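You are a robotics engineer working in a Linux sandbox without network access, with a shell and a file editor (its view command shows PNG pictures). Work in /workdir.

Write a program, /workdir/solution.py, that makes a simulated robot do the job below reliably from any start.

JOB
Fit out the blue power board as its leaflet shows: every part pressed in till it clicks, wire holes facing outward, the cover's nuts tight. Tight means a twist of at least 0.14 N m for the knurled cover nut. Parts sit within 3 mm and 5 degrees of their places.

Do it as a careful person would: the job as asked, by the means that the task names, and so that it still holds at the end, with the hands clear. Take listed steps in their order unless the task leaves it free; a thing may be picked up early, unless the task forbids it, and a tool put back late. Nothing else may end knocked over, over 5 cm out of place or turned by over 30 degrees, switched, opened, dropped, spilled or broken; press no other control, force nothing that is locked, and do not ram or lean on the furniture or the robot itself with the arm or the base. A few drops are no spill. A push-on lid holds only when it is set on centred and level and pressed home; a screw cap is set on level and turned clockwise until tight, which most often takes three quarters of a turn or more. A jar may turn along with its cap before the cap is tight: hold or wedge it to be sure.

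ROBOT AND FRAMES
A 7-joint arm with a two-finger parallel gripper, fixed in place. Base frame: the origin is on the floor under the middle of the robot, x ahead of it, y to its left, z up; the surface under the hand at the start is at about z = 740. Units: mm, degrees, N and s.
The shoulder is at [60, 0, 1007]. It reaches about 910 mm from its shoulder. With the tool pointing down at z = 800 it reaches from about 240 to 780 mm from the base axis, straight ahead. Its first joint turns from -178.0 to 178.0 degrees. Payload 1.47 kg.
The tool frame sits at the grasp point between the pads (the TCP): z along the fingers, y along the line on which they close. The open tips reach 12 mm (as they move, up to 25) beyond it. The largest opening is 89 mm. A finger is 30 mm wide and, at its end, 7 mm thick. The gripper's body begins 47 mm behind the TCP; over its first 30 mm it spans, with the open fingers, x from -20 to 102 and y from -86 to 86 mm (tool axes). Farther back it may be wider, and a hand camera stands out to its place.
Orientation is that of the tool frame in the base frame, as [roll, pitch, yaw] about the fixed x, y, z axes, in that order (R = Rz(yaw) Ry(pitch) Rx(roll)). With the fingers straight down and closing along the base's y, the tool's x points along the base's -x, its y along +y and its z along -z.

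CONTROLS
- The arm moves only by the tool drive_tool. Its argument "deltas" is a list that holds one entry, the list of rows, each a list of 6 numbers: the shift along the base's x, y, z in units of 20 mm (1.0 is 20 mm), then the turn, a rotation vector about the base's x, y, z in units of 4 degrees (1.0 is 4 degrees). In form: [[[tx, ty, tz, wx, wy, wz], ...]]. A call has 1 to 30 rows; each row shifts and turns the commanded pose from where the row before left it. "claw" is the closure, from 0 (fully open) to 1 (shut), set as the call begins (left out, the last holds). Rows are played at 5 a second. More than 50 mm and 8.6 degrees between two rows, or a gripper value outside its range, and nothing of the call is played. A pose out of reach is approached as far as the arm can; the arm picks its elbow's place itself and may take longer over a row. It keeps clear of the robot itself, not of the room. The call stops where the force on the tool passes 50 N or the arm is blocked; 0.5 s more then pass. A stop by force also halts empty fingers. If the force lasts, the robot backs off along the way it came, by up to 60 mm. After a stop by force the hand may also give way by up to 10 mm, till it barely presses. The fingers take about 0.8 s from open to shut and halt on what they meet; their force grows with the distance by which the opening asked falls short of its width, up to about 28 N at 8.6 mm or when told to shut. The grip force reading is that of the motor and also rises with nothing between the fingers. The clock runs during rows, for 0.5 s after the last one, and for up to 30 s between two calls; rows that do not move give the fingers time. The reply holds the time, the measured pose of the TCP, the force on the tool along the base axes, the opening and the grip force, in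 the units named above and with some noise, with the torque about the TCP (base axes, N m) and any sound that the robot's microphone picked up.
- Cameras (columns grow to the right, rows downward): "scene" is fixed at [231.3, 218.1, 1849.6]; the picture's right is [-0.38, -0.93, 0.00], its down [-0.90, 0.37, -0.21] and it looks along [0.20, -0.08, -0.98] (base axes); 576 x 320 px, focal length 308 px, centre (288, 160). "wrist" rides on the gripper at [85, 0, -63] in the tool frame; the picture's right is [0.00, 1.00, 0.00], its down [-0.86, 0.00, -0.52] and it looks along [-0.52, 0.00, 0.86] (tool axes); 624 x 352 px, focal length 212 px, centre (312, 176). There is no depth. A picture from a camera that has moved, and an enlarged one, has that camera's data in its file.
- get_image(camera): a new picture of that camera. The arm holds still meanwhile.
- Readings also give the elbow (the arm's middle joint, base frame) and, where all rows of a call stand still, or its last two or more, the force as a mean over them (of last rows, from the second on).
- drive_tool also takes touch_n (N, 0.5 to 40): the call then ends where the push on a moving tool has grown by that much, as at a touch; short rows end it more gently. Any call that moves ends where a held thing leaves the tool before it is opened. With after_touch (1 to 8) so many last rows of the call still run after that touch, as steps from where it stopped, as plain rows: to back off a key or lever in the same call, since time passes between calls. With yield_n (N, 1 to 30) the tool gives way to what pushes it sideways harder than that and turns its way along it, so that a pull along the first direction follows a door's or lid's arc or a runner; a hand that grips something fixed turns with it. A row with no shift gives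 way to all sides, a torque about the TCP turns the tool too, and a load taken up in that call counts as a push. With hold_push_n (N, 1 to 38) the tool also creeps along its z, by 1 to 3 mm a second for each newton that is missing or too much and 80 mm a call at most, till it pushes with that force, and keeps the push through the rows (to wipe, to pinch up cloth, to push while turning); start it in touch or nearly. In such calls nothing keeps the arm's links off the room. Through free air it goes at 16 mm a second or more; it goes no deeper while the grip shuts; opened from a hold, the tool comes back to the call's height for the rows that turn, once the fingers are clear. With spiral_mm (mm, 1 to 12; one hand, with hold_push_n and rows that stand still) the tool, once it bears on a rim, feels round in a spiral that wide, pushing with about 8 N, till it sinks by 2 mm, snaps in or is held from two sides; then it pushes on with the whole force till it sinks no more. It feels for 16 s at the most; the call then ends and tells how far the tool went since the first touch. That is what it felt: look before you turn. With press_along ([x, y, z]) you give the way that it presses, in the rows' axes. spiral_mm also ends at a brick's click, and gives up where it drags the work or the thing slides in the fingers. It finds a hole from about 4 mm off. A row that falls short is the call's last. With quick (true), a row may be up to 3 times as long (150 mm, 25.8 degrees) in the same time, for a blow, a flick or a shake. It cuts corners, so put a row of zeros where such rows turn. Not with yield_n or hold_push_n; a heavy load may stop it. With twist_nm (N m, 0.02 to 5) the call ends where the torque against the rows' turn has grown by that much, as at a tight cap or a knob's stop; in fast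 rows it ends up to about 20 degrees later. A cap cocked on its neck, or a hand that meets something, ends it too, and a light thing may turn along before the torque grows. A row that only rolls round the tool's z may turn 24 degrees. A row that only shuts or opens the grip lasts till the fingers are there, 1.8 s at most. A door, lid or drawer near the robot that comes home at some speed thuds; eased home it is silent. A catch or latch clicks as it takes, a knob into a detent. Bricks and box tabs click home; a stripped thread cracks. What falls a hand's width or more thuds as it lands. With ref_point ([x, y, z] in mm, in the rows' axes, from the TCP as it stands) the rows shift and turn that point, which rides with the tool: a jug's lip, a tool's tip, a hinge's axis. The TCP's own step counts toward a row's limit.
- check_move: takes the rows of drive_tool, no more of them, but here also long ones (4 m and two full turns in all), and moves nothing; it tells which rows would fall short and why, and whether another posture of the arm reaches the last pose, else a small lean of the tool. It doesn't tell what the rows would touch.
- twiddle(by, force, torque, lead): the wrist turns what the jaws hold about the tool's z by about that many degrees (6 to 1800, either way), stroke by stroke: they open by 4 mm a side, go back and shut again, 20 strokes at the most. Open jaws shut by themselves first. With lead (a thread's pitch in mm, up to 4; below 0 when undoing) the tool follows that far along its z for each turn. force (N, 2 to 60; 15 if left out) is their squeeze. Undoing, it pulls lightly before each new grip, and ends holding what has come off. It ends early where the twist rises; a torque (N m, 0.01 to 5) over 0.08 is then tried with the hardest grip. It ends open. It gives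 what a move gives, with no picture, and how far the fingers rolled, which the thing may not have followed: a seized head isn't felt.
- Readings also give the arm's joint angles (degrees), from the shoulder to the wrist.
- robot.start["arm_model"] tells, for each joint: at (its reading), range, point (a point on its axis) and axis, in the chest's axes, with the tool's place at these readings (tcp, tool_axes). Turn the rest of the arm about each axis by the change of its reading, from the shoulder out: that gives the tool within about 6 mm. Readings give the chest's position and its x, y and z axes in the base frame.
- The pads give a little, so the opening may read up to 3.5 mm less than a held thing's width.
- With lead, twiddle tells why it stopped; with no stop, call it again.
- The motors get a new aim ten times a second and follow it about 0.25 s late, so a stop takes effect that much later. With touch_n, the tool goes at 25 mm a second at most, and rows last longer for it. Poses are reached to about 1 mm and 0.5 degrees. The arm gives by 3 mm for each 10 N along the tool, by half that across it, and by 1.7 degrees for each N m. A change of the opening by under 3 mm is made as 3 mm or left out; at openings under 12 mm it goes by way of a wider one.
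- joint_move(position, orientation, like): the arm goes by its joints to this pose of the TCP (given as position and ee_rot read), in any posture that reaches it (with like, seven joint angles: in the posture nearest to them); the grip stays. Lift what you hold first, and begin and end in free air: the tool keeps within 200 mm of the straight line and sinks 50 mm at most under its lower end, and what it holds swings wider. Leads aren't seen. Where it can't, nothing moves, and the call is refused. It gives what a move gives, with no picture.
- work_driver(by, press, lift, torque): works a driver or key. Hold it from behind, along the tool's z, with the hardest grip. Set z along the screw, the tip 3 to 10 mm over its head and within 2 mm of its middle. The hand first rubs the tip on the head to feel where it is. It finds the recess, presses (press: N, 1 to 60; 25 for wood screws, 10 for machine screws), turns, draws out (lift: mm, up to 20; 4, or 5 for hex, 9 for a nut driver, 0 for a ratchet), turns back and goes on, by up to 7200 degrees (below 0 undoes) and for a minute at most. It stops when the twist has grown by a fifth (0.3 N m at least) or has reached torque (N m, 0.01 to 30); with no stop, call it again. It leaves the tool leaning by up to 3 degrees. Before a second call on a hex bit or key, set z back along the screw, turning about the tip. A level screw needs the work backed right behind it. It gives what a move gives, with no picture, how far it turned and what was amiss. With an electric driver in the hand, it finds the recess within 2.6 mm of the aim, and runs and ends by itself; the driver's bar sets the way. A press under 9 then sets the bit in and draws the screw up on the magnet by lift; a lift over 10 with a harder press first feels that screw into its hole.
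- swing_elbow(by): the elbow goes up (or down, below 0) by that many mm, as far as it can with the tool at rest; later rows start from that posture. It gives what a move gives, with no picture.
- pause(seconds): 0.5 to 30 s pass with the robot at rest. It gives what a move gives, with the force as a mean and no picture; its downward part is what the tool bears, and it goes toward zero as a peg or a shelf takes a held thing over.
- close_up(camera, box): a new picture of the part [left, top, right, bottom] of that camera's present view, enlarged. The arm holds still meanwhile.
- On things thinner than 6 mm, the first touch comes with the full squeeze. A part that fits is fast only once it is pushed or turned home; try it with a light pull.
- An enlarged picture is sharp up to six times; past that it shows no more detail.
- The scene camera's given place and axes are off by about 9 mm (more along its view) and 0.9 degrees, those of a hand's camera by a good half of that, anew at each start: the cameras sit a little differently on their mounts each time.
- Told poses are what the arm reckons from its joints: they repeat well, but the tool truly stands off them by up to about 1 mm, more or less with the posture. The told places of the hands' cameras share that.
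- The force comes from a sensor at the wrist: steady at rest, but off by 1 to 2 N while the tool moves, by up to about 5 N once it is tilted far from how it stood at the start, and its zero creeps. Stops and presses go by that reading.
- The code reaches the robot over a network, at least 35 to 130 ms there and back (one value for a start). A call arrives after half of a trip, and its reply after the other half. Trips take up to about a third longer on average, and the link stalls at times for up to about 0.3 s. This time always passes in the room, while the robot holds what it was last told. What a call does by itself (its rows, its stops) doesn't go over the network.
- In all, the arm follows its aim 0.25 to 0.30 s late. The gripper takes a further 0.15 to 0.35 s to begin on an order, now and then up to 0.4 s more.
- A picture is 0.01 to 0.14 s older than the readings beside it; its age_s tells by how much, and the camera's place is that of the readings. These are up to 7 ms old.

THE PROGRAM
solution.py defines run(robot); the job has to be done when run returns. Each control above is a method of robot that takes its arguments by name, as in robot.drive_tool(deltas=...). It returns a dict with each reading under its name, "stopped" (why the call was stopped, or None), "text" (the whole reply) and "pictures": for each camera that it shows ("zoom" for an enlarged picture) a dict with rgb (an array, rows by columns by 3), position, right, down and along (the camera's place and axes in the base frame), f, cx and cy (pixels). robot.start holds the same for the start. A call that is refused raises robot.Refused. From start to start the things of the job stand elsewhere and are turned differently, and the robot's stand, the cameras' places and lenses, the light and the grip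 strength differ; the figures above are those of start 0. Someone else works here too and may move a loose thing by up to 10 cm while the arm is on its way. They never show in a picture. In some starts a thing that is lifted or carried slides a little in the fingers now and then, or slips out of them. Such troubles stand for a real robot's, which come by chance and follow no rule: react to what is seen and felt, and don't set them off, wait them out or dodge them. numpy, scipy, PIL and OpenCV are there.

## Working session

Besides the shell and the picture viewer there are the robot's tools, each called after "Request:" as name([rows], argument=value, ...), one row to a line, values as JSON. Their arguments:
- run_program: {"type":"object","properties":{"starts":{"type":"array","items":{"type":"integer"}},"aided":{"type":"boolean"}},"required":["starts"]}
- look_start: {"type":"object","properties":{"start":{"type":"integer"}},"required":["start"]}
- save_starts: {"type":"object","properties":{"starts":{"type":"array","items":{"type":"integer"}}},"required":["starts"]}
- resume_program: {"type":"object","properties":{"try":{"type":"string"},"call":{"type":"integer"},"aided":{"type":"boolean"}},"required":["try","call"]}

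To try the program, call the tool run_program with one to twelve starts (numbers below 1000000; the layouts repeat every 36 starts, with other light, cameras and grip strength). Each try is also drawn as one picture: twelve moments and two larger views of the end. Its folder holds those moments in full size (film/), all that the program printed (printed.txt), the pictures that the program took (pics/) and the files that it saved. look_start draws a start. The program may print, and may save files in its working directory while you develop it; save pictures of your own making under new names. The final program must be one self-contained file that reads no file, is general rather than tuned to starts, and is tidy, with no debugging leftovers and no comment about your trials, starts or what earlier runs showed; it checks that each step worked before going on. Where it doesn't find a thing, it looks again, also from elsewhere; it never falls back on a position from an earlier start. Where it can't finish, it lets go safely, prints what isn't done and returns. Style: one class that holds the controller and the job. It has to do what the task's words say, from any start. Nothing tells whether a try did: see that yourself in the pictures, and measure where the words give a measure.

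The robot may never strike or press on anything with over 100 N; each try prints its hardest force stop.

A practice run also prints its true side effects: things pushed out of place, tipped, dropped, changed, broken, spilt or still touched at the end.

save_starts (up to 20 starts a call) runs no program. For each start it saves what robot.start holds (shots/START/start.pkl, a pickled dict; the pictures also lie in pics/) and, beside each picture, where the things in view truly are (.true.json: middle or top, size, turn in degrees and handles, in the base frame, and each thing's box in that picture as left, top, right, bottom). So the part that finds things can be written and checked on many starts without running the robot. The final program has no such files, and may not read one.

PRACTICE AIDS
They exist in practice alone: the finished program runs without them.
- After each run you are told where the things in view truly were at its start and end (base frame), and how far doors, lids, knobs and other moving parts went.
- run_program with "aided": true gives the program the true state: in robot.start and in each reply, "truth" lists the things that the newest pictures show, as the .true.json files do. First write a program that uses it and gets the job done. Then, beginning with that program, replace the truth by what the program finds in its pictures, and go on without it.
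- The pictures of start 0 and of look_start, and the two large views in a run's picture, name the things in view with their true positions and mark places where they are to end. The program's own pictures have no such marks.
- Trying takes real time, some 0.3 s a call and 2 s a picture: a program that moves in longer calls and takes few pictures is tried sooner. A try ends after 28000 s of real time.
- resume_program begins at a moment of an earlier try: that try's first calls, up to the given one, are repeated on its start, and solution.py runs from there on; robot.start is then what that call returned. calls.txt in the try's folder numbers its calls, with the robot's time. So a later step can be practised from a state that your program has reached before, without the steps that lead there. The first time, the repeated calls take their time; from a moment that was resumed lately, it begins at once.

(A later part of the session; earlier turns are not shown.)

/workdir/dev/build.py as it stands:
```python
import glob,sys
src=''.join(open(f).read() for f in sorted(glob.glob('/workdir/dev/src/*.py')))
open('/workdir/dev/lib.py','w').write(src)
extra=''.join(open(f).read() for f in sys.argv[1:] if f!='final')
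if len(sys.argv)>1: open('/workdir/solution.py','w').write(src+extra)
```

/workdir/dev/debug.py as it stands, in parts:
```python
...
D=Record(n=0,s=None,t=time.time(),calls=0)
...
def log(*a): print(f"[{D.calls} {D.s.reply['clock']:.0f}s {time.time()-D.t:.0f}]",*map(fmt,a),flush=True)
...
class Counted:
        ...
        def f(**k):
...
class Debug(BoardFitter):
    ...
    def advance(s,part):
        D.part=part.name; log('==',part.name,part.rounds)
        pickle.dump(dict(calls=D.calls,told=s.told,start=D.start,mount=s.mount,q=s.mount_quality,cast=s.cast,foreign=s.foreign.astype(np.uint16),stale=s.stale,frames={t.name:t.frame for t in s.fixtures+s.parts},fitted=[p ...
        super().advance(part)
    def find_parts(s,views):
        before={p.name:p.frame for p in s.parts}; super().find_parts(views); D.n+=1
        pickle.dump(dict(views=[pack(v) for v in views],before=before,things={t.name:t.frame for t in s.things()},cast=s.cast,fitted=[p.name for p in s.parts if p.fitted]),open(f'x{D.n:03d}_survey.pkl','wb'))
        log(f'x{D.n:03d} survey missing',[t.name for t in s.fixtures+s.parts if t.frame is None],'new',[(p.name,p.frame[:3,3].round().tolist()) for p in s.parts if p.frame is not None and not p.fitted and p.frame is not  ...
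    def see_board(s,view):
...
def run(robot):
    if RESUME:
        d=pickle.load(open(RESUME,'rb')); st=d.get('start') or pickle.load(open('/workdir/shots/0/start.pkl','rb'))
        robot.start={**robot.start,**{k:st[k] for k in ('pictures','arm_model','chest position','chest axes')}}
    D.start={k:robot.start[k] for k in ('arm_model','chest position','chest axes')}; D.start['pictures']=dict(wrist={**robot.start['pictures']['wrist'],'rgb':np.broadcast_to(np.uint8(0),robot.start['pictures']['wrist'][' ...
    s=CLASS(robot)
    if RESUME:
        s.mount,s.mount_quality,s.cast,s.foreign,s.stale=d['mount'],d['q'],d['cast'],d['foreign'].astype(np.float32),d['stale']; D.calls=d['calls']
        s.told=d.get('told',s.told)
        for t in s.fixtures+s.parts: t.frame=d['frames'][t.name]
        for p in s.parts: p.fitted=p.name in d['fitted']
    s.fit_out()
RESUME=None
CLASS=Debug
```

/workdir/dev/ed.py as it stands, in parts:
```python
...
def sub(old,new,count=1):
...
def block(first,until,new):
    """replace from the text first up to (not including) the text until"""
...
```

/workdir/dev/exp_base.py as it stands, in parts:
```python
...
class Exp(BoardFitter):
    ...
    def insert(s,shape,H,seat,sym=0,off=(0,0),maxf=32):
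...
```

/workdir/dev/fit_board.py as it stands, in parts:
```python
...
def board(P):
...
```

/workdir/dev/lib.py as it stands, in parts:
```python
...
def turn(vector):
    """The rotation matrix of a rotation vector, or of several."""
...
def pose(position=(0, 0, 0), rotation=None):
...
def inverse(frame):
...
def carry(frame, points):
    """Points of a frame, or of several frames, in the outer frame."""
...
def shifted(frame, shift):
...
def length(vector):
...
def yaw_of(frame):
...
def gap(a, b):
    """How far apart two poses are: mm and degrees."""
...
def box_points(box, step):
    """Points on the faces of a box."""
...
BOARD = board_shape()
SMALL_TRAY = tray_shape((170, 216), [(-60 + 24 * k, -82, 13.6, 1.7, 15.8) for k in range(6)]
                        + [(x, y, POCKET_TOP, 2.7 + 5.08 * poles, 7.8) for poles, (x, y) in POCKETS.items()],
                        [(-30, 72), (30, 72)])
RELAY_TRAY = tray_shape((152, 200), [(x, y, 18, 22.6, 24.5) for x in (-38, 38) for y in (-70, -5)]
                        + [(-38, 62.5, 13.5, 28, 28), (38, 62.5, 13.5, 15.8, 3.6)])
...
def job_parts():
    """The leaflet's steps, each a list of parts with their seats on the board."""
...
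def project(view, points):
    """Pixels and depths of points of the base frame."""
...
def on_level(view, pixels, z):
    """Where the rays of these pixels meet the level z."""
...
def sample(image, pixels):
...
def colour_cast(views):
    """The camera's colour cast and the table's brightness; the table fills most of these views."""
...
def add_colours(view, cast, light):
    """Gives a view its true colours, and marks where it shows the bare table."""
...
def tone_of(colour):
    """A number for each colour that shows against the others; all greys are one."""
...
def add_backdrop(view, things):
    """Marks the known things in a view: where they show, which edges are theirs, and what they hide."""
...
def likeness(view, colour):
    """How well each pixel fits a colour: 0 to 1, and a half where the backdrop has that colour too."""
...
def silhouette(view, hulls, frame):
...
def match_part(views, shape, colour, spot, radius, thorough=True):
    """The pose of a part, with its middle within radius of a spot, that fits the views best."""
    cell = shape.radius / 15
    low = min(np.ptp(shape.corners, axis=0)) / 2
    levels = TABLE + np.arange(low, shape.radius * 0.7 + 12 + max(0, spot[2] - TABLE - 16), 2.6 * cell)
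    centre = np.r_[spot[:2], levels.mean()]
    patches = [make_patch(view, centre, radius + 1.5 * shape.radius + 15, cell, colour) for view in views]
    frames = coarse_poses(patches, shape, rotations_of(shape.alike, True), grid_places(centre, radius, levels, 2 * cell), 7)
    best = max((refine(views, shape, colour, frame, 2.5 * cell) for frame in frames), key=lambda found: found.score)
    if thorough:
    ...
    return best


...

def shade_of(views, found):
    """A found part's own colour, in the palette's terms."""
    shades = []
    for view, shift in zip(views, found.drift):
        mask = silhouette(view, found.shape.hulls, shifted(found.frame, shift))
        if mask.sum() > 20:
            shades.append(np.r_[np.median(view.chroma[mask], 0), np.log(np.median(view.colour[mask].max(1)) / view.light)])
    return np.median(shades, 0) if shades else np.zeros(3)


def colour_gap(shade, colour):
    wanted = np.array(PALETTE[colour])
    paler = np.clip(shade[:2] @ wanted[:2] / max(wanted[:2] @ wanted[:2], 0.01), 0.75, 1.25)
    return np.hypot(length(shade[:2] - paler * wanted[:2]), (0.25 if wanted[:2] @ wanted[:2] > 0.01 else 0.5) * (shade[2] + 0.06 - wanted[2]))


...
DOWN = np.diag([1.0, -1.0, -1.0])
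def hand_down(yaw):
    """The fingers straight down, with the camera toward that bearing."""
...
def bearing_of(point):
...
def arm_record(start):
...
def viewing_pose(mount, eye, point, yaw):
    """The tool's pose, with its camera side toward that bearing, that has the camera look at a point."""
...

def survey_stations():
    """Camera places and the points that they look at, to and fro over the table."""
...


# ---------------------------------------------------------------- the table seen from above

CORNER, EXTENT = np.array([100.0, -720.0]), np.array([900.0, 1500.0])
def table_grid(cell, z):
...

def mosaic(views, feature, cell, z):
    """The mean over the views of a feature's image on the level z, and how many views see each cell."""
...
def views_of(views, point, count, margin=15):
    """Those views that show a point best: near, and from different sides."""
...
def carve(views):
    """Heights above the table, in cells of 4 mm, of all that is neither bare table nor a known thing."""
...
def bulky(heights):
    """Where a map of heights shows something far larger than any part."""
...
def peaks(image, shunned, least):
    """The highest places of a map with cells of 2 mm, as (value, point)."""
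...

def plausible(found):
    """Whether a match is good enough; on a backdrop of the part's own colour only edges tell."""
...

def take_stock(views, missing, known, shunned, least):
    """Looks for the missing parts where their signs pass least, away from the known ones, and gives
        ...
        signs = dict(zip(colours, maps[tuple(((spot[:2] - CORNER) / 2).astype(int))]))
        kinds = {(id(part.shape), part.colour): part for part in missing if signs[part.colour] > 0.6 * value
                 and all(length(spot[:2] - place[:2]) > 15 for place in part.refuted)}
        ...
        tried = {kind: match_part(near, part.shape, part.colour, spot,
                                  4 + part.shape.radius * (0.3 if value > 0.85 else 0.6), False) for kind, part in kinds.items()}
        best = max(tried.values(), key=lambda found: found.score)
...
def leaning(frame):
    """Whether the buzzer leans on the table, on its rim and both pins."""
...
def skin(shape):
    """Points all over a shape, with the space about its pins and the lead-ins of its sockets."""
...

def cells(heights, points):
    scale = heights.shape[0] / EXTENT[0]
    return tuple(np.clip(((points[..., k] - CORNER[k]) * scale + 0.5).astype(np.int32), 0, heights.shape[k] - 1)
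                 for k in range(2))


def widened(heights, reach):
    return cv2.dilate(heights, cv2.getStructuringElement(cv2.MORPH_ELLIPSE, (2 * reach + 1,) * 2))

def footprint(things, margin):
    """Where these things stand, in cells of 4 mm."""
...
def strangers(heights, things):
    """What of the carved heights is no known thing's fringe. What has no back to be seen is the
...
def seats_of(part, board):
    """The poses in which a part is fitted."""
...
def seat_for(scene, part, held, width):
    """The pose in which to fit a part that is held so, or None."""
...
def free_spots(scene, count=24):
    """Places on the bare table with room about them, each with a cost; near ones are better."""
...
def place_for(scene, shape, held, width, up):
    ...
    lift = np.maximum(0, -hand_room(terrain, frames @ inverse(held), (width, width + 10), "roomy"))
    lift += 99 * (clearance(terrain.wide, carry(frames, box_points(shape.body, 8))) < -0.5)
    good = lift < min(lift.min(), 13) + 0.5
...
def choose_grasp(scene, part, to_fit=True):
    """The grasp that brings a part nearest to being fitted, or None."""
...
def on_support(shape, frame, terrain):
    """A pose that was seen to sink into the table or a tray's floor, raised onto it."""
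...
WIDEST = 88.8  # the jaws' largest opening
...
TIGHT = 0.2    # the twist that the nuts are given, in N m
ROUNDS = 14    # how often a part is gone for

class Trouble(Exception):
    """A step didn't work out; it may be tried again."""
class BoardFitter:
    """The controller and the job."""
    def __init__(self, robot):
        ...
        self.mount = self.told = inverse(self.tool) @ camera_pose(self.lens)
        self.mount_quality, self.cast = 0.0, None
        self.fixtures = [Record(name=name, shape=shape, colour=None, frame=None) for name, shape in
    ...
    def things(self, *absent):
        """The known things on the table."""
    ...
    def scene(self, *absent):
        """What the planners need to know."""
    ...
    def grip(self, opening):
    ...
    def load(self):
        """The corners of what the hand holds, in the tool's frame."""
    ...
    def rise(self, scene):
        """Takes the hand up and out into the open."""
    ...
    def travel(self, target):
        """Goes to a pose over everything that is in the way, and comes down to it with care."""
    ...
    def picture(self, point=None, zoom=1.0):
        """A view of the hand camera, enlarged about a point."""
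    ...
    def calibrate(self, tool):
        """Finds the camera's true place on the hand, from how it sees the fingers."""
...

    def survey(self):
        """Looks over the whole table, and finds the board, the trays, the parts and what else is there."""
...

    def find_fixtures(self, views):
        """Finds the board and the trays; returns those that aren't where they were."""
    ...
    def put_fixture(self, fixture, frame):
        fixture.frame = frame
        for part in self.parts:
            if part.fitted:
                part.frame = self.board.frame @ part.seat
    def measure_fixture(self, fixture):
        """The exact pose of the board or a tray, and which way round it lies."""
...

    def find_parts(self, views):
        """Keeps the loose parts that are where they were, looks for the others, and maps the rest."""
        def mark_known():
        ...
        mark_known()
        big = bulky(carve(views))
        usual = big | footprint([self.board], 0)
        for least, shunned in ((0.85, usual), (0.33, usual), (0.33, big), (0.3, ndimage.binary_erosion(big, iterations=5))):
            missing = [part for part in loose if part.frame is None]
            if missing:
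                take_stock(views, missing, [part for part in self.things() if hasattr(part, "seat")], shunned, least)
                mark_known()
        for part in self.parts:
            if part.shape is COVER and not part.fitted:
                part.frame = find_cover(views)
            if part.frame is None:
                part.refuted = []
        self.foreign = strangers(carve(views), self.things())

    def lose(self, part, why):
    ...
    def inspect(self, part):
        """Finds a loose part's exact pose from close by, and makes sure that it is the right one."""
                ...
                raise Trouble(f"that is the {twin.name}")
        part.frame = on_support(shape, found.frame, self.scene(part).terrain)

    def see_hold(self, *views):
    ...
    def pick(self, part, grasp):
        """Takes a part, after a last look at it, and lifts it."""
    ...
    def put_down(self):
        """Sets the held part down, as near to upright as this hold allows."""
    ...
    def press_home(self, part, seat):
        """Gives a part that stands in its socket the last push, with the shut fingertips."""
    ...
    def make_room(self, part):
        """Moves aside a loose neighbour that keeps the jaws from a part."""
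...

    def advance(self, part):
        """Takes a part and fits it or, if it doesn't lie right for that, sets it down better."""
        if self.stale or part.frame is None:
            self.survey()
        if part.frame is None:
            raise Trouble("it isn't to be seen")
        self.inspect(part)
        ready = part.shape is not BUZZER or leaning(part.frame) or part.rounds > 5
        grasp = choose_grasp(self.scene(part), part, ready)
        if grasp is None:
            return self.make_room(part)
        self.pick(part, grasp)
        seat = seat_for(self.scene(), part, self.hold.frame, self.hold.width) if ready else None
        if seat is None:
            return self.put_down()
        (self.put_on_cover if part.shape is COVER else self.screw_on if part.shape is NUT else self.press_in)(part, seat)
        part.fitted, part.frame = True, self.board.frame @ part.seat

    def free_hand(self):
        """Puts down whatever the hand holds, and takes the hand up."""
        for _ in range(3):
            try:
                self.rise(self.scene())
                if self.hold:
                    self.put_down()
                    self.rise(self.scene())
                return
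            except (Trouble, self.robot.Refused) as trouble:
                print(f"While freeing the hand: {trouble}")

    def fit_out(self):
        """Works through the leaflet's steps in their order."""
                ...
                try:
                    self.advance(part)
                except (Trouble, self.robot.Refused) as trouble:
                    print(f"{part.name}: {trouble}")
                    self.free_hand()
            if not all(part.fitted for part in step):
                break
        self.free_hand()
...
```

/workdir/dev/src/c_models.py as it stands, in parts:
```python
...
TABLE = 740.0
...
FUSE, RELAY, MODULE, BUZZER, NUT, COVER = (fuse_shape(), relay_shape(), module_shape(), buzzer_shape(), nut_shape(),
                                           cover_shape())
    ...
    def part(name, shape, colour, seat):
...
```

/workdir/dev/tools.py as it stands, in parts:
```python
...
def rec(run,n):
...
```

```bash
cd /workdir/dev && export OMP_NUM_THREADS=1 && python3 - <<'E'
from ed import *
sub("carry(frames, box_points(shape.body, 8))) < -0.5)","carry(frames, skin(shape)[::len(skin(shape)) // 200])) < -0.5)")
E
python3 build.py; python3 - <<'E'
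from tools import *
for n in (2,26,32,36,42,50,58,66,72,78,96,108):
    d=rec('017',n); out=[]
    for q in (0,50,70):
        S=[]
        for v in d.views:
            m=silhouette(v,FUSE.hulls,d.got); m=cv2.erode(m.astype(np.uint8),np.ones((5,5),np.uint8))>0
            c=v.chroma[m]; s=length(c); k=s>=np.percentile(s,q)
            S.append(np.r_[np.median(c[k],0),np.log(np.median(v.colour[m][k].max(1))/v.light)])
        out.append(np.median(S,0))
    print(n,d.name[:6],*out,np.round([v.light for v in d.views]))
E
```

```text
2 purple [ 0.3   0.55 -0.  ] [0.33 0.57 0.03] [0.33 0.58 0.03] [144. 140. 124.]
26 purple [ 0.27  0.49 -0.83] [ 0.3   0.53 -1.08] [ 0.33  0.57 -1.12] [148. 157. 142.]
32 orange [ 0.58 -0.69  0.39] [ 0.59 -0.71  0.39] [ 0.59 -0.72  0.39] [158. 119. 137.]
36 orange [ 0.5  -0.62  0.19] [ 0.61 -0.79 -0.02] [ 0.62 -0.84 -0.01] [131. 131. 156.]
42 orange [ 0.45 -0.62  0.55] [ 0.52 -0.65  0.55] [ 0.56 -0.71  0.55] [131. 131. 131.]
50 orange [ 0.55 -0.67  0.48] [ 0.58 -0.75  0.53] [ 0.59 -0.93  0.54] [131. 131. 137.]
58 brown  [ 0.27 -0.26 -0.2 ] [ 0.28 -0.28 -0.17] [ 0.28 -0.28 -0.15] [105. 122. 120.]
66 brown  [ 0.26 -0.25 -0.48] [ 0.29 -0.29 -0.51] [ 0.3  -0.31 -0.5 ] [131. 131. 159.]
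72 red fu [ 1.1  -0.1   0.36] [ 1.46 -0.19  0.38] [ 1.5  -0.22  0.38] [131. 131. 131.]
78 blue f [-0.43  0.48  0.29] [-0.45  0.49  0.3 ] [-0.46  0.5   0.21] [149. 132. 130.]
96 yellow [ 0.12 -0.64  0.04] [ 0.15 -0.86  0.14] [ 0.15 -1.07  0.22] [158. 152. 111.]
108 yellow [ 0.1  -0.7   0.03] [ 0.14 -0.96  0.16] [ 0.15 -1.19  0.18] [140. 143. 140.]
```

```bash
cd /workdir/dev && export OMP_NUM_THREADS=1 OPENBLAS_NUM_THREADS=1 && python3 - <<'E'
from ed import *
block("def shade_of(","def colour_gap(",'''def shade_of(views, found):
    """A found part's own colour, in the palette's terms; a vivid one shows best where it is deepest."""
    shades = []
    for view, shift in zip(views, found.drift):
        mask = silhouette(view, found.shape.hulls, shifted(found.frame, shift))
        if mask.sum() > 20:
            depth = length(view.chroma)
            mask &= depth >= np.percentile(depth[mask], 0 if tone_of(found.colour) == tone_of(None) else 55)
            shades.append(np.r_[np.median(view.chroma[mask], 0), np.log(np.median(view.colour[mask].max(1)) / view.light)])
    return np.median(shades, 0) if shades else np.zeros(3)


''')
block("def survey_stations(","# ---------------------------------------------------------------- the table seen",'''def survey_stations(aside):
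    """Camera places and the points that they look at, to and fro over the table; aside is in degrees."""
    rings = [(340, 440, (-50, -25, 0, 25, 50)), (490, 500, (46, 23, 0, -23, -46)),
             (630, 560, (-45, -27, -9, 9, 27, 45)), (780, 600, (36, 18, 0, -18, -36))]
    for reach, stand, bearings in rings:
        for bearing in bearings:
            eye = turn(Z * (bearing + aside))[:, 0] * stand + Z * (TABLE + 335)
            eye[1] = np.clip(eye[1], -350, 350)
            yield eye, turn(Z * (bearing + aside))[:, 0] * reach + Z * TABLE, bearing + aside


''')
sub('''def plausible(found):''','''def add_changes(view, old):
    """Marks where a view differs from an older one from the same place."""
    pixels = np.mgrid[:view.size[1], :view.size[0]][::-1].transpose(1, 2, 0)
    before = np.log(sample(old.soft, project(old, on_level(view, pixels, TABLE + 10))[0]) + 10)
    now, near = np.log(view.soft + 10), np.ones((5, 5), np.uint8)
    now -= np.median(now - before, (0, 1))
    changed = np.maximum(now - cv2.dilate(before, near), cv2.erode(before, near) - now).max(2) > 0.16
    view.changed = cv2.morphologyEx(changed.astype(np.uint8), cv2.MORPH_CLOSE, np.ones((9, 9), np.uint8))


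def new_signs_of(view, colour):
    """Where something of this colour has come to lie since the older view."""
    return view.changed * np.minimum(1, 2 * likeness(view, colour))


def plausible(found):''')
block("def take_stock(","        kinds = {",'''def take_stock(views, missing, known, signs_in, least, shunned, ground):
    """Looks for the missing parts where their signs pass least, away from the known ones, and gives
    each that it finds its pose. Two maps tell where not to look, and how high a part may lie."""
    colours = sorted({part.colour for part in missing})
    maps, _ = mosaic(views, lambda view: np.dstack([signs_in(view, colour) for colour in colours]), 2, TABLE + 8)
    maps = cv2.GaussianBlur(maps, (0, 0), 1.6).reshape(maps.shape)
    taken, scores, matches = [(part.shape, part.frame) for part in known], [], []
    for value, spot in peaks(maps.max(2), np.kron(shunned, np.ones((2, 2), bool)), least)[:10 + 3 * len(missing)]:
        near = views_of(views, spot + Z * 14, 4)
        spot[2] += min(50, ground[cells(ground, spot)])
        signs = dict(zip(colours, maps[tuple(((spot[:2] - CORNER) / 2).astype(int))]))
''')
sub("""                                  4 + part.shape.radius * (0.3 if value > 0.85 else 0.6), False) for""",
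    """                                  (spot[2] - TABLE) / 4 + 2 + part.shape.radius * (0.3 if value > 0.85 else 0.6), False) for""")
sub("""def cells(heights, points):
    scale = heights.shape[0] / EXTENT[0]
    return tuple(np.clip(((points[..., k] - CORNER[k]) * scale + 0.5).astype(np.int32), 0, heights.shape[k] - 1)
                 for k in range(2))


""","")
sub("""def mosaic(""","""def cells(heights, points):
    \"\"\"The cells of a map of the table that these points lie over.\"\"\"
    scale = heights.shape[0] / EXTENT[0]
    return tuple(np.clip(((points[..., k] - CORNER[k]) * scale + 0.5).astype(np.int32), 0, heights.shape[k] - 1)
                 for k in range(2))


def mosaic(""")
sub("""max(0, spot[2] - TABLE - 16), 2.6 * cell)
""","""max(0, spot[2] - TABLE - 16), 2.6 * cell)
""")
block("    def survey(self):","    def find_fixtures(",'''    def survey(self, aside=0):
        """Looks over the whole table, and finds the board, the trays, the parts and what else is there."""
        if self.cast is None:
            self.calibrate(pose((520, 0, TABLE + 160), DOWN))
        self.rise(self.scene())
        self.grip(WIDEST)
        views = []
        for eye, point, yaw in survey_stations(aside):
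            self.travel(viewing_pose(self.mount, eye, point, yaw))
            views.append(self.picture(point, 2))
        self.cast = self.cast or colour_cast(views)
        shifted_fixtures = self.find_fixtures([add_colours(view, *self.cast) for view in views])
        self.find_parts(views, [] if aside else self.first_views)
        if not self.first_views and self.mount_quality < 0.92:
            spot = free_spots(self.scene())[0][0]
            self.calibrate(pose(spot + turn(Z * bearing_of(spot)) @ (85, 0, 105), hand_down(bearing_of(spot))))
        self.first_views = self.first_views or views
        for fixture in shifted_fixtures:
            self.measure_fixture(fixture)
        self.stale = False

''')
sub("self.mount_quality, self.cast = 0.0, None","self.mount_quality, self.cast, self.first_views = 0.0, None, []")
sub('''    def find_parts(self, views):
        """Keeps the loose parts that are where they were, looks for the others, and maps the rest."""''',
'''    def find_parts(self, views, older):
        """Keeps the loose parts that are where they were, and looks for the others, first where the
        views differ from older ones. Then it maps what else is there."""''')
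block("        big = bulky(carve(views))\n","        for part in self.parts:\n            if part.shape is COVER and not",'''        big = bulky(carve(views))
        usual, flat = big | footprint([self.board], 0), np.zeros(big.shape)
        passes = [(signs_of, 0.85, usual, flat), (signs_of, 0.33, usual, flat), (signs_of, 0.33, big, flat),
                  (signs_of, 0.3, ndimage.binary_erosion(big, iterations=5), flat)]
        for view, old in zip(views, older):
            add_changes(view, old)
        if older:
            passes.insert(0, (new_signs_of, 0.2, flat > 0, self.scene().terrain.wide))
        for options in passes:
            missing = [part for part in loose if part.frame is None]
            if missing:
                take_stock(views, missing, [part for part in self.parts if part.frame is not None], *options)
                mark_known()
''')
sub('''        part.frame = on_support(shape, found.frame, self.scene(part).terrain)
''','''        lowest = carry(found.frame, shape.corners)[:, 2].min() - TABLE
        near = length(table_grid(4, 0)[..., :2] - middle[:2]) < shape.radius + 25
        if lowest > 8 and not footprint(self.things(part), 0)[cells(near, middle)]:
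            self.foreign[near & (self.foreign < 40)] = lowest
        part.frame = on_support(shape, found.frame, self.scene(part).terrain)
''')
block("    def advance(self, part):","    def free_hand(",'''    def advance(self, part):
        """Takes a part and fits it or, if it doesn't lie right for that, sets it down better.
        Tells whether it is fitted."""
        for aside in (0, 9, -9):
            if self.stale or part.frame is None:
                self.survey(aside)
        if part.frame is None:
            part.rounds += ROUNDS // 2
            raise Trouble("it isn't to be seen")
        self.inspect(part)
        for seat in seats_of(part, self.board) if part.shape.pins else []:
            off = inverse(seat) @ part.frame
            if length(off[:2, 3]) < 2.5 and off[2, 3] < part.shape.pins - 1.5 and gap(seat, part.frame)[1] < 8:
                self.grip(45)
                self.travel(pose(carry(seat, Z * 60), hand_down(yaw_of(seat) + 90)))
                self.press_home(part, seat)
                return True
        ready = part.shape is not BUZZER or leaning(part.frame) or part.rounds > 5
        grasp = choose_grasp(self.scene(part), part, ready)
        if grasp is None:
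            self.make_room(part)
            return False
        self.pick(part, grasp)
        seat = seat_for(self.scene(), part, self.hold.frame, self.hold.width) if ready else None
        if seat is None:
            self.put_down()
            return False
        (self.put_on_cover if part.shape is COVER else self.screw_on if part.shape is NUT else self.press_in)(part, seat)
        return True

''')
sub("""                    self.advance(part)
""","""                    if self.advance(part):
                        part.fitted, part.frame = True, self.board.frame @ part.seat
""")
sub("            if not all(part.fitted for part in step):\n","            if not all(part.fitted for part in step) and not GO_ON:\n")
sub("ROUNDS = 14 ","GO_ON = False\nROUNDS = 12 ")
sub("RESUME=None\n","RESUME=None\nGO_ON=True\n")
sub("        super().advance(part)","        return super().advance(part)")
sub("def find_parts(s,views):\n        before={p.name:p.frame for p in s.parts}; super().find_parts(views)","def find_parts(s,views,older):\n        before={p.name:p.frame for p in s.parts}; super().find_parts(views,older)")
sub("if p.frame is not None and not p.fitted and p.frame is not before[p.name] and s.mount_quality and D.n>1 and p.colour","if p.frame is not None and not p.fitted and p.frame is not before[p.name] and D.n>1")
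E
python3 build.py; cat t.py
```

```text
from tools import *
import lib; lib.DEBUG=sys.argv[1]=='v'
NM={'finned converter module':'module','round alarm buzzer':'buzzer'}
I=[]
for k in map(int,sys.argv[2:]):
    d=survey(k); cast=colour_cast(d.views); [add_colours(v,*cast) for v in d.views]; t=time.time()
    M=mosaic(d.views,lambda v:~v.bare,4,746)[0][...,0]; F=[Record(shape=sh,colour=None,frame=find_fixture(d.views,M,4,sh)) for sh in(BOARD,SMALL_TRAY,RELAY_TRAY)]
    [add_backdrop(v,F) for v in d.views]; H=carve(d.views)
    big=bulky(H); sh=0*big.astype(np.uint8)
    cv2.fillConvexPoly(sh,((carry(F[0].frame,box_corners(BOARD.boxes[0]))[[0,2,6,4],:2]-CORNER)/4)[:,::-1].round().astype(np.int32),1); sh=sh>0
    parts=[p for st in job_parts() for p in st if p.colour]; t1=time.time()-t
    for least,shun in ((.85,sh|big),(.33,sh|big),(.33,ndimage.binary_erosion(big,iterations=5))):
        miss=[p for p in parts if p.frame is None]; kn=[p for p in parts if p.frame is not None]
        if miss:
            if least<.5: print('  second',[p.name for p in miss]); [add_backdrop(v,F+kn) for v in d.views]
            take_stock(d.views,miss,kn,shun,least)
    T={NM.get(th['name'],th['name'].replace(' blade','').replace('six','6').replace('two','2').replace('four','4')):np.array(th['centre']) for th in d.truth}
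    print(k,round(t1),round(time.time()-t),'missing',[p.name for p in parts if p.frame is None],'off',[(p.name,(carry(p.frame,p.shape.middle)-T[p.name]).round().tolist()) for p in parts if p.frame is not None and p.name in T and length(carry(p.frame,p.shape.middle)-T[p.name])>6],flush=True)
    [add_backdrop(v,F+[p for p in parts if p.frame is not None]) for v in d.views]; H=carve(d.views)
    pickle.dump(dict(F=[f.frame for f in F],parts={p.name:p.frame for p in parts},H=H,cover=find_cover(d.views)),open(f'/workdir/dev/w{k}.pkl','wb'))
    im=cv2.resize(cv2.applyColorMap((np.sqrt(H/150).clip(0,1)*255).astype(np.uint8),cv2.COLORMAP_TURBO)[::-1,::-1,::-1],None,fx=2,fy=2,interpolation=0).copy()
    for p in parts:
        if p.frame is not None: c=(EXTENT-(p.frame[:2,3]-CORNER))/2; cv2.putText(im,p.name[:2]+p.name.split()[-1][0],(int(c[1])-10,int(c[0])+4),0,.35,(255,255,255))
    I.append(im)
grid(I,f'/workdir/pics/h{sys.argv[2]}.png',3)Traceback (most recent call last):
  File "<stdin>", line 15, in <module>
  File "/workdir/dev/ed.py", line 10, in block
    a=s.index(first); b=len(s) if until is None else s.index(until,a+len(first)); open(hits[0],'w').write(s[:a]+new+s[b:])
                                                     ~~~~~~~^^^^^^^^^^^^^^^^^^^^
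ValueError: substring not found
```

```bash
cd /workdir/dev && wc -l src/f_arm.py && export OMP_NUM_THREADS=1 OPENBLAS_NUM_THREADS=1 && python3 - <<'E'
from ed import *
block("def survey_stations(",None,'''def survey_stations(aside):
    """Camera places and the points that they look at, to and fro over the table; aside is in degrees."""
    rings = [(340, 440, (-50, -25, 0, 25, 50)), (490, 500, (46, 23, 0, -23, -46)),
             (630, 560, (-45, -27, -9, 9, 27, 45)), (780, 600, (36, 18, 0, -18, -36))]
    for reach, stand, bearings in rings:
        for bearing in bearings:
            eye = turn(Z * (bearing + aside))[:, 0] * stand + Z * (TABLE + 335)
            eye[1] = np.clip(eye[1], -350, 350)
            yield eye, turn(Z * (bearing + aside))[:, 0] * reach + Z * TABLE, bearing + aside


''')
sub('''def plausible(found):''','''def add_changes(view, old):
    """Marks where a view differs from an older one from the same place."""
    pixels = np.mgrid[:view.size[1], :view.size[0]][::-1].transpose(1, 2, 0)
    before = np.log(sample(old.soft, project(old, on_level(view, pixels, TABLE + 10))[0]) + 10)
    now, near = np.log(view.soft + 10), np.ones((5, 5), np.uint8)
    now -= np.median(now - before, (0, 1))
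    changed = np.maximum(now - cv2.dilate(before, near), cv2.erode(before, near) - now).max(2) > 0.16
    view.changed = cv2.morphologyEx(changed.astype(np.uint8), cv2.MORPH_CLOSE, np.ones((9, 9), np.uint8))


def new_signs_of(view, colour):
    """Where something of this colour has come to lie since the older view."""
    return view.changed * np.minimum(1, 2 * likeness(view, colour))


def plausible(found):''')
block("def take_stock(","        kinds = {",'''def take_stock(views, missing, known, signs_in, least, shunned, ground):
    """Looks for the missing parts where their signs pass least, away from the known ones, and gives
    each that it finds its pose. Two maps tell where not to look, and how high a part may lie."""
    colours = sorted({part.colour for part in missing})
    maps, _ = mosaic(views, lambda view: np.dstack([signs_in(view, colour) for colour in colours]), 2, TABLE + 8)
    maps = cv2.GaussianBlur(maps, (0, 0), 1.6).reshape(maps.shape)
    taken, scores, matches = [(part.shape, part.frame) for part in known], [], []
    for value, spot in peaks(maps.max(2), np.kron(shunned, np.ones((2, 2), bool)), least)[:10 + 3 * len(missing)]:
        near = views_of(views, spot + Z * 14, 4)
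        spot[2] += min(50, ground[cells(ground, spot)])
        signs = dict(zip(colours, maps[tuple(((spot[:2] - CORNER) / 2).astype(int))]))
''')
sub("""                                  4 + part.shape.radius * (0.3 if value > 0.85 else 0.6), False) for""",
    """                                  (spot[2] - TABLE) / 4 + 2 + part.shape.radius * (0.3 if value > 0.85 else 0.6), False) for""")
sub("""def cells(heights, points):
    scale = heights.shape[0] / EXTENT[0]
    return tuple(np.clip(((points[..., k] - CORNER[k]) * scale + 0.5).astype(np.int32), 0, heights.shape[k] - 1)
                 for k in range(2))


""","")
sub("""def mosaic(""","""def cells(heights, points):
    \"\"\"The cells of a map of the table that these points lie over.\"\"\"
    scale = heights.shape[0] / EXTENT[0]
    return tuple(np.clip(((points[..., k] - CORNER[k]) * scale + 0.5).astype(np.int32), 0, heights.shape[k] - 1)
                 for k in range(2))


def mosaic(""")
block("    def survey(self):","    def find_fixtures(",'''    def survey(self, aside=0):
        """Looks over the whole table, and finds the board, the trays, the parts and what else is there."""
        if self.cast is None:
            self.calibrate(pose((520, 0, TABLE + 160), DOWN))
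        self.rise(self.scene())
        self.grip(WIDEST)
        views = []
        for eye, point, yaw in survey_stations(aside):
            self.travel(viewing_pose(self.mount, eye, point, yaw))
            views.append(self.picture(point, 2))
        self.cast = self.cast or colour_cast(views)
        shifted_fixtures = self.find_fixtures([add_colours(view, *self.cast) for view in views])
        self.find_parts(views, [] if aside else self.first_views)
        if not self.first_views and self.mount_quality < 0.92:
            spot = free_spots(self.scene())[0][0]
            self.calibrate(pose(spot + turn(Z * bearing_of(spot)) @ (85, 0, 105), hand_down(bearing_of(spot))))
        self.first_views = self.first_views or views
        for fixture in shifted_fixtures:
            self.measure_fixture(fixture)
        self.stale = False

''')
sub("self.mount_quality, self.cast = 0.0, None","self.mount_quality, self.cast, self.first_views = 0.0, None, []")
sub('''    def find_parts(self, views):
        """Keeps the loose parts that are where they were, looks for the others, and maps the rest."""''',
'''    def find_parts(self, views, older):
        """Keeps the loose parts that are where they were, and looks for the others, first where the
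        views differ from older ones. Then it maps what else is there."""''')
block("        big = bulky(carve(views))\n","        for part in self.parts:\n            if part.shape is COVER and not",'''        big = bulky(carve(views))
        usual, flat = big | footprint([self.board], 0), np.zeros(big.shape)
        passes = [(signs_of, 0.85, usual, flat), (signs_of, 0.33, usual, flat), (signs_of, 0.33, big, flat),
                  (signs_of, 0.3, ndimage.binary_erosion(big, iterations=5), flat)]
        for view, old in zip(views, older):
            add_changes(view, old)
        if older:
            passes.insert(0, (new_signs_of, 0.2, flat > 0, self.scene().terrain.wide))
        for options in passes:
            missing = [part for part in loose if part.frame is None]
            if missing:
                take_stock(views, missing, [part for part in self.parts if part.frame is not None], *options)
                mark_known()
''')
sub('''        part.frame = on_support(shape, found.frame, self.scene(part).terrain)
''','''        lowest = carry(found.frame, shape.corners)[:, 2].min() - TABLE
        near = length(table_grid(4, 0)[..., :2] - middle[:2]) < shape.radius + 25
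        if lowest > 8 and not footprint(self.things(part), 0)[cells(near, middle)]:
            self.foreign[near & (self.foreign < 40)] = lowest
        part.frame = on_support(shape, found.frame, self.scene(part).terrain)
''')
block("    def advance(self, part):","    def free_hand(",'''    def advance(self, part):
        """Takes a part and fits it or, if it doesn't lie right for that, sets it down better.
        Tells whether it is fitted."""
        for aside in (0, 9, -9):
            if self.stale or part.frame is None:
                self.survey(aside)
        if part.frame is None:
            part.rounds += ROUNDS // 2
            raise Trouble("it isn't to be seen")
        self.inspect(part)
        for seat in seats_of(part, self.board) if part.shape.pins else []:
            off = inverse(seat) @ part.frame
            if length(off[:2, 3]) < 2.5 and off[2, 3] < part.shape.pins - 1.5 and gap(seat, part.frame)[1] < 8:
                self.grip(45)
                self.travel(pose(carry(seat, Z * 60), hand_down(yaw_of(seat) + 90)))
                self.press_home(part, seat)
                return True
        ready = part.shape is not BUZZER or leaning(part.frame) or part.rounds > 5
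        grasp = choose_grasp(self.scene(part), part, ready)
        if grasp is None:
            self.make_room(part)
            return False
        self.pick(part, grasp)
        seat = seat_for(self.scene(), part, self.hold.frame, self.hold.width) if ready else None
        if seat is None:
            self.put_down()
            return False
        (self.put_on_cover if part.shape is COVER else self.screw_on if part.shape is NUT else self.press_in)(part, seat)
        return True

''')
sub("""                    self.advance(part)
""","""                    if self.advance(part):
                        part.fitted, part.frame = True, self.board.frame @ part.seat
""")
sub("            if not all(part.fitted for part in step):\n","            if not all(part.fitted for part in step) and not GO_ON:\n")
sub("ROUNDS = 14 ","GO_ON = False\nROUNDS = 12 ")
sub("RESUME=None\n","RESUME=None\nGO_ON=True\n")
sub("        super().advance(part)","        return super().advance(part)")
sub("def find_parts(s,views):\n        before={p.name:p.frame for p in s.parts}; super().find_parts(views)","def find_parts(s,views,older):\n        before={p.name:p.frame for p in s.parts}; super().find_parts(views,older)")
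sub("if p.frame is not None and not p.fitted and p.frame is not before[p.name] and s.mount_quality and D.n>1 and p.colour","if p.frame is not None and not p.fitted and p.frame is not before[p.name] and D.n>1")
E
python3 build.py; cat > rs.py <<'E'
# replay of a recorded survey: rs.py RUN N [FIRST]
from tools import *
import lib
def offline(d,first=None):
    s=BoardFitter.__new__(BoardFitter); s.arm=arm_record(pickle.load(open('/workdir/shots/0/start.pkl','rb'))); s.joints=np.array([0,0,0,120,0,60,0.])
    s.fixtures=[Record(name=n,shape=sh,colour=None,frame=d.things.get(n)) for n,sh in(("board",BOARD),("small tray",SMALL_TRAY),("relay tray",RELAY_TRAY))]
    s.board=s.fixtures[0]; s.steps=job_parts(); s.parts=[p for st in s.steps for p in st]; s.cast=d.cast; s.foreign=np.zeros((EXTENT/4).astype(int),np.float32)
    for p in s.parts: p.frame=getattr(d,'before',d.things).get(p.name); p.fitted=p.name in getattr(d,'fitted',[])
    if first:
        [add_backdrop(v,s.fixtures) for v in first.views]; s.foreign=strangers(carve(first.views),s.things())
    return s
if __name__=='__main__':
    d=rec(sys.argv[1],int(sys.argv[2])); f=rec(sys.argv[1],int(sys.argv[3])) if len(sys.argv)>3 else None
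    s=offline(d,f); b={p.name:p.frame for p in s.parts}; t=time.time(); s.find_parts(d.views,f.views if f else [])
    print(round(time.time()-t),'missing',[p.name for p in s.parts if p.frame is None],'new',[(p.name,carry(p.frame,p.shape.middle).round().tolist()) for p in s.parts if p.frame is not None and p.frame is not b[p.name]])
    if f: cv2.imwrite('/tmp/a.png',(255*mosaic(d.views,lambda v:v.changed,2,748)[0][::-1,::-1,0]).astype(np.uint8))
E
python3 rs.py 017 85 1
```

```text
104 src/f_arm.py
5 missing [] new [('blue fuse', [583.0, -378.0, 760.0]), ('cover', [667.0, 78.0, 748.0])]
```

View /tmp/a.png

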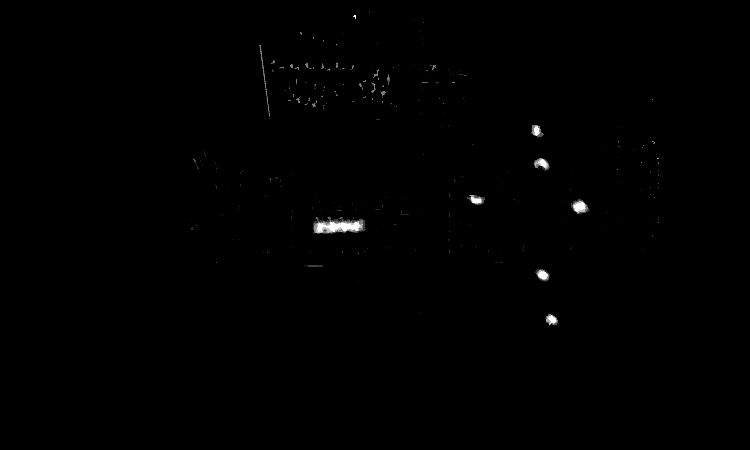

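```bash
cd /workdir/dev && python3 - <<'E'
from ed import *
sub("        return super().advance(part)","""        try: return super().advance(part)
        except (Trouble,s.robot.Refused): raise
        except Exception:
            import traceback; print('BUG',traceback.format_exc()[-900:]); part.rounds+=4; raise Trouble('bug')""")
sub("    s.fit_out()\n","    s.fit_out()\n    print(' \\n'*1200)\n")
E
cat > lg.sh <<'E'
#!/bin/bash
# short digest of a run's log
for d in /workdir/runs/$1*; do echo "#### $d"; python3 - $d <<'P'
import sys,re
out=[];cur=None
for l in open(sys.argv[1]+'/printed.txt'):
    l=l.rstrip()
    if not l.strip(): continue
    m=re.match(r'\[(\d+) (\d+)s (\d+)\] +(.*)',l); t=m.group(4) if m else l
    if m: last=m
    if t.startswith('=='):
        n=t[3:].rsplit(' ',1)[0]
        if n!=cur: out.append(f'\n{m.group(1)} {n}:'); cur=n
    elif t.startswith('grasp'): g=re.search(r'\[(\w) ([\d.]+)',t); out.append(' '+(g.group(1)+str(round(float(g.group(2)))) if g else 'NOGRASP'))
    elif t.startswith('push'): out.append('*' if 'SNAP' in t else '.')
    elif 'survey' in t: out.append(' <'+t.replace('survey ','').replace('missing [] ','').replace('new []','')[:110]+'>')
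    elif 'twiddle' in t: out.append('T' if 'rose to the torque' in t else 't')
    elif 'REFUSED' in t: out.append(' REF')
    elif t.startswith('!') and 'left the tool' not in t: out.append(' !('+t[2:60]+')')
    elif not m: out.append(' {'+t.split(': ',1)[-1][:70]+'}')
print(''.join(out),last.groups()[:3])
P
done
E
chmod +x lg.sh; python3 build.py debug.py
```

```text
(no output)
```

Request:
run_program(starts=[3,14,27,28])

```text
start 3: the program ran to its end; ended at 6621 s after 4496 calls; force stops 0; side effects: none; picture: runs/020_start3/film.png
truly, at the start (base frame, mm): blue power board middle [371.0, 48.0, 765.0], turned -84.0 degrees; clear fuse cover middle [618.0, -42.0, 747.0], turned -82.0 degrees; black relay middle [431.0, 322.0, 754.0], turned 139.0 degrees; grey relay middle [706.0, 78.0, 754.0], turned 170.0 degrees; yellow relay middle [716.0, 164.0, 754.0], turned 163.0 degrees; teal relay middle [623.0, 107.0, 754.0], turned -32.0 degrees; purple blade fuse middle [532.0, 22.0, 742.0], turned 54.0 degrees; orange blade fuse middle [698.0, -175.0, 746.0], turned 0.0 degrees; brown blade fuse middle [524.0, -215.0, 748.0], turned -165.0 degrees; red blade fuse middle [562.0, -334.0, 748.0], turned 178.0 degrees; blue blade fuse middle [428.0, -159.0, 742.0], turned 7.0 degrees; yellow blade fuse middle [532.0, -130.0, 742.0], turned -78.0 degrees; finned converter module middle [735.0, 254.0, 754.0], turned -97.0 degrees; round alarm buzzer middle [716.0, 6.0, 751.0], turned 78.0 degrees; six pole terminal middle [414.0, -294.0, 747.0], turned 132.0 degrees; two pole terminal middle [379.0, -231.0, 747.0], turned -113.0 degrees
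truly, at the end (base frame, mm): blue power board middle [370.0, 48.0, 765.0], turned -84.0 degrees; clear fuse cover middle [367.0, 74.0, 769.0], turned -84.0 degrees; black relay middle [406.0, 151.0, 771.0], turned -84.0 degrees; grey relay middle [412.0, 105.0, 770.0], turned -84.0 degrees; yellow relay middle [416.0, 59.0, 770.0], turned -84.0 degrees; teal relay middle [421.0, 13.0, 770.0], turned -85.0 degrees; orange blade fuse middle [364.0, 110.0, 761.0], turned -84.0 degrees; brown blade fuse middle [366.0, 86.0, 761.0], turned -84.0 degrees; red blade fuse middle [369.0, 62.0, 761.0], turned -84.0 degrees; blue blade fuse middle [323.0, 46.0, 757.0], turned 6.0 degrees; finned converter module middle [422.0, -41.0, 766.0], turned -84.0 degrees; round alarm buzzer middle [370.0, 299.0, 749.0], turned 123.0 degrees; six pole terminal middle [332.0, 134.0, 761.0], turned 96.0 degrees; two pole terminal middle [316.0, 88.0, 761.0], turned -84.0 degrees; four pole terminal middle [321.0, -343.0, 747.0], turned -40.0 degrees; three pole terminal middle [324.0, 1.0, 761.0], turned -84.0 degrees
 go [369.5 -224.3 746.2] tilt 51.8
Not fitted: blue fuse, buzzer, 4 pole terminal, 5 pole terminal

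start 14: the program ran to its end; ended at 6717 s after 4719 calls; force stops 0; side effects: none; picture: runs/020_start14/film.png
truly, at the start (base frame, mm): blue power board middle [466.0, 94.0, 765.0], turned -171.0 degrees; clear fuse cover middle [673.0, 102.0, 747.0], turned -88.0 degrees; black relay middle [552.0, 326.0, 760.0], turned 137.0 degrees; grey relay middle [471.0, 407.0, 757.0], turned 81.0 degrees; yellow relay middle [526.0, 391.0, 760.0], turned 71.0 degrees; purple blade fuse middle [649.0, -68.0, 747.0], turned 83.0 degrees; orange blade fuse middle [773.0, -272.0, 742.0], turned -11.0 degrees; brown blade fuse middle [582.0, -226.0, 748.0], turned -103.0 degrees; red blade fuse middle [612.0, -98.0, 748.0], turned -90.0 degrees; blue blade fuse middle [704.0, -140.0, 744.0], turned 6.0 degrees; yellow blade fuse middle [592.0, -162.0, 748.0], turned -43.0 degrees; finned converter module middle [781.0, 358.0, 754.0], turned -20.0 degrees; round alarm buzzer middle [401.0, 301.0, 751.0], turned -20.0 degrees; six pole terminal middle [431.0, -96.0, 747.0], turned -65.0 degrees; two pole terminal middle [556.0, -265.0, 747.0], turned -166.0 degrees; four pole terminal middle [496.0, -259.0, 747.0], turned -96.0 degrees
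truly, at the end (base frame, mm): blue power board middle [466.0, 94.0, 765.0], turned -171.0 degrees; clear fuse cover middle [492.0, 98.0, 769.0], turned 9.0 degrees; black relay middle [570.0, 63.0, 770.0], turned -171.0 degrees; grey relay middle [525.0, 55.0, 770.0], turned -171.0 degrees; finned converter module middle [380.0, 37.0, 766.0], turned -171.0 degrees; round alarm buzzer middle [359.0, 312.0, 749.0], turned 142.0 degrees; six pole terminal middle [341.0, -336.0, 747.0], turned -20.0 degrees; four pole terminal middle [364.0, -216.0, 751.0], turned -19.0 degrees; three pole terminal middle [400.0, 237.0, 751.0], turned 80.0 degrees; five pole terminal middle [379.0, -115.0, 747.0], turned 157.0 degrees; knurled cover nut middle [577.0, 112.0, 783.0], turned 53.0 degrees; fuse holder middle [578.0, -159.0, 747.0], turned -89.0 degrees; black switch plate middle [613.0, -334.0, 759.0], turned 0.0 degrees; cream spacer plate middle [613.0, -404.0, 759.0], turned 0.0 degrees; plate holder middle [613.0, -404.0, 749.0], turned -90.0 degrees; keypad circuit board middle [613.0, -474.0, 770.0], turned 0.0 degrees
dn't get it
Not fitted: buzzer, 6 pole terminal, 4 pole terminal, 3 pole terminal, 5 pole terminal

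start 27: the program ran to its end; ended at 7736 s after 5527 calls; force stops 0; side effects: none; picture: runs/020_start27/film.png
truly, at the start (base frame, mm): blue power board middle [556.0, -16.0, 765.0], turned -89.0 degrees; clear fuse cover middle [673.0, -12.0, 747.0], turned -90.0 degrees; black relay middle [692.0, 212.0, 755.0], turned -3.0 degrees; grey relay middle [404.0, 72.0, 754.0], turned 100.0 degrees; yellow relay middle [718.0, 162.0, 754.0], turned -178.0 degrees; teal relay middle [396.0, 136.0, 754.0], turned 62.0 degrees; purple blade fuse middle [531.0, -256.0, 748.0], turned -88.0 degrees; orange blade fuse middle [482.0, -309.0, 748.0], turned -94.0 degrees; brown blade fuse middle [443.0, -218.0, 742.0], turned -22.0 degrees; red blade fuse middle [577.0, -212.0, 748.0], turned -176.0 degrees; blue blade fuse middle [588.0, -175.0, 748.0], turned 99.0 degrees; yellow blade fuse middle [421.0, -42.0, 742.0], turned 56.0 degrees; finned converter module middle [552.0, 368.0, 754.0], turned -70.0 degrees; round alarm buzzer middle [708.0, 280.0, 751.0], turned 23.0 degrees; six pole terminal middle [703.0, -286.0, 751.0], turned 164.0 degrees; two pole terminal middle [729.0, -33.0, 747.0], turned 127.0 degrees
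truly, at the end (base frame, mm): blue power board middle [555.0, -16.0, 765.0], turned -89.0 degrees; clear fuse cover middle [555.0, 10.0, 769.0], turned -89.0 degrees; black relay middle [600.0, 83.0, 770.0], turned -89.0 degrees; grey relay middle [601.0, 37.0, 771.0], turned -89.0 degrees; yellow relay middle [602.0, -9.0, 770.0], turned -89.0 degrees; teal relay middle [603.0, -55.0, 771.0], turned -89.0 degrees; purple blade fuse middle [552.0, -314.0, 754.0], turned 2.0 degrees; orange blade fuse middle [597.0, -221.0, 756.0], turned -178.0 degrees; brown blade fuse middle [554.0, 22.0, 761.0], turned 91.0 degrees; red blade fuse middle [555.0, -2.0, 761.0], turned 91.0 degrees; blue blade fuse middle [555.0, -26.0, 761.0], turned 91.0 degrees; yellow blade fuse middle [556.0, -50.0, 761.0], turned 91.0 degrees; finned converter module middle [599.0, -109.0, 766.0], turned -89.0 degrees; round alarm buzzer middle [549.0, -117.0, 762.0], turned 93.0 degrees; six pole terminal middle [372.0, -208.0, 751.0], turned 140.0 degrees; two pole terminal middle [729.0, -33.0, 747.0], turned 127.0 degrees
tted: purple fuse, orange fuse, 6 pole terminal, 2 pole terminal, 4 pole terminal, 3 pole terminal

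start 28: the program ran to its end; ended at 13622 s after 10094 calls; force stops 2, the hardest at 50 N; side effects: none; picture: runs/020_start28/film.png
truly, at the start (base frame, mm): blue power board middle [537.0, -102.0, 765.0], turned -90.0 degrees; clear fuse cover middle [381.0, -10.0, 747.0], turned 97.0 degrees; black relay middle [435.0, 208.0, 754.0], turned 158.0 degrees; grey relay middle [519.0, 77.0, 765.0], turned 174.0 degrees; yellow relay middle [723.0, 220.0, 754.0], turned -64.0 degrees; teal relay middle [502.0, 129.0, 760.0], turned 175.0 degrees; purple blade fuse middle [405.0, -356.0, 742.0], turned -71.0 degrees; orange blade fuse middle [660.0, -97.0, 742.0], turned -16.0 degrees; brown blade fuse middle [579.0, -447.0, 746.0], turned -97.0 degrees; red blade fuse middle [378.0, -420.0, 742.0], turned -43.0 degrees; blue blade fuse middle [577.0, -295.0, 748.0], turned -99.0 degrees; yellow blade fuse middle [400.0, -236.0, 742.0], turned 51.0 degrees; finned converter module middle [655.0, 279.0, 754.0], turned 42.0 degrees; round alarm buzzer middle [517.0, 214.0, 752.0], turned -2.0 degrees; six pole terminal middle [701.0, -155.0, 747.0], turned 133.0 degrees; two pole terminal middle [667.0, -253.0, 751.0], turned 98.0 degrees
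truly, at the end (base frame, mm): blue power board middle [537.0, -112.0, 765.0], turned -90.0 degrees; clear fuse cover middle [537.0, -87.0, 769.0], turned 90.0 degrees; black relay middle [364.0, -304.0, 758.0], turned -100.0 degrees; grey relay middle [584.0, -61.0, 770.0], turned -90.0 degrees; teal relay middle [409.0, 249.0, 754.0], turned -40.0 degrees; purple blade fuse middle [537.0, -26.0, 761.0], turned -90.0 degrees; orange blade fuse middle [537.0, -50.0, 761.0], turned 90.0 degrees; brown blade fuse middle [536.0, -74.0, 761.0], turned -90.0 degrees; red blade fuse middle [537.0, -98.0, 761.0], turned -90.0 degrees; finned converter module middle [578.0, -207.0, 766.0], turned -90.0 degrees; six pole terminal middle [369.0, 133.0, 747.0], turned 164.0 degrees; two pole terminal middle [357.0, -56.0, 751.0], turned -119.0 degrees; four pole terminal middle [409.0, -242.0, 751.0], turned -121.0 degrees; three pole terminal middle [397.0, -87.0, 747.0], turned -160.0 degrees; five pole terminal middle [378.0, -179.0, 747.0], turned -130.0 degrees; knurled cover nut middle [536.0, -173.0, 783.0], turned 160.0 degrees
relay, buzzer, 6 pole terminal, 2 pole terminal, 4 pole terminal, 3 pole terminal, 5 pole terminal
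```

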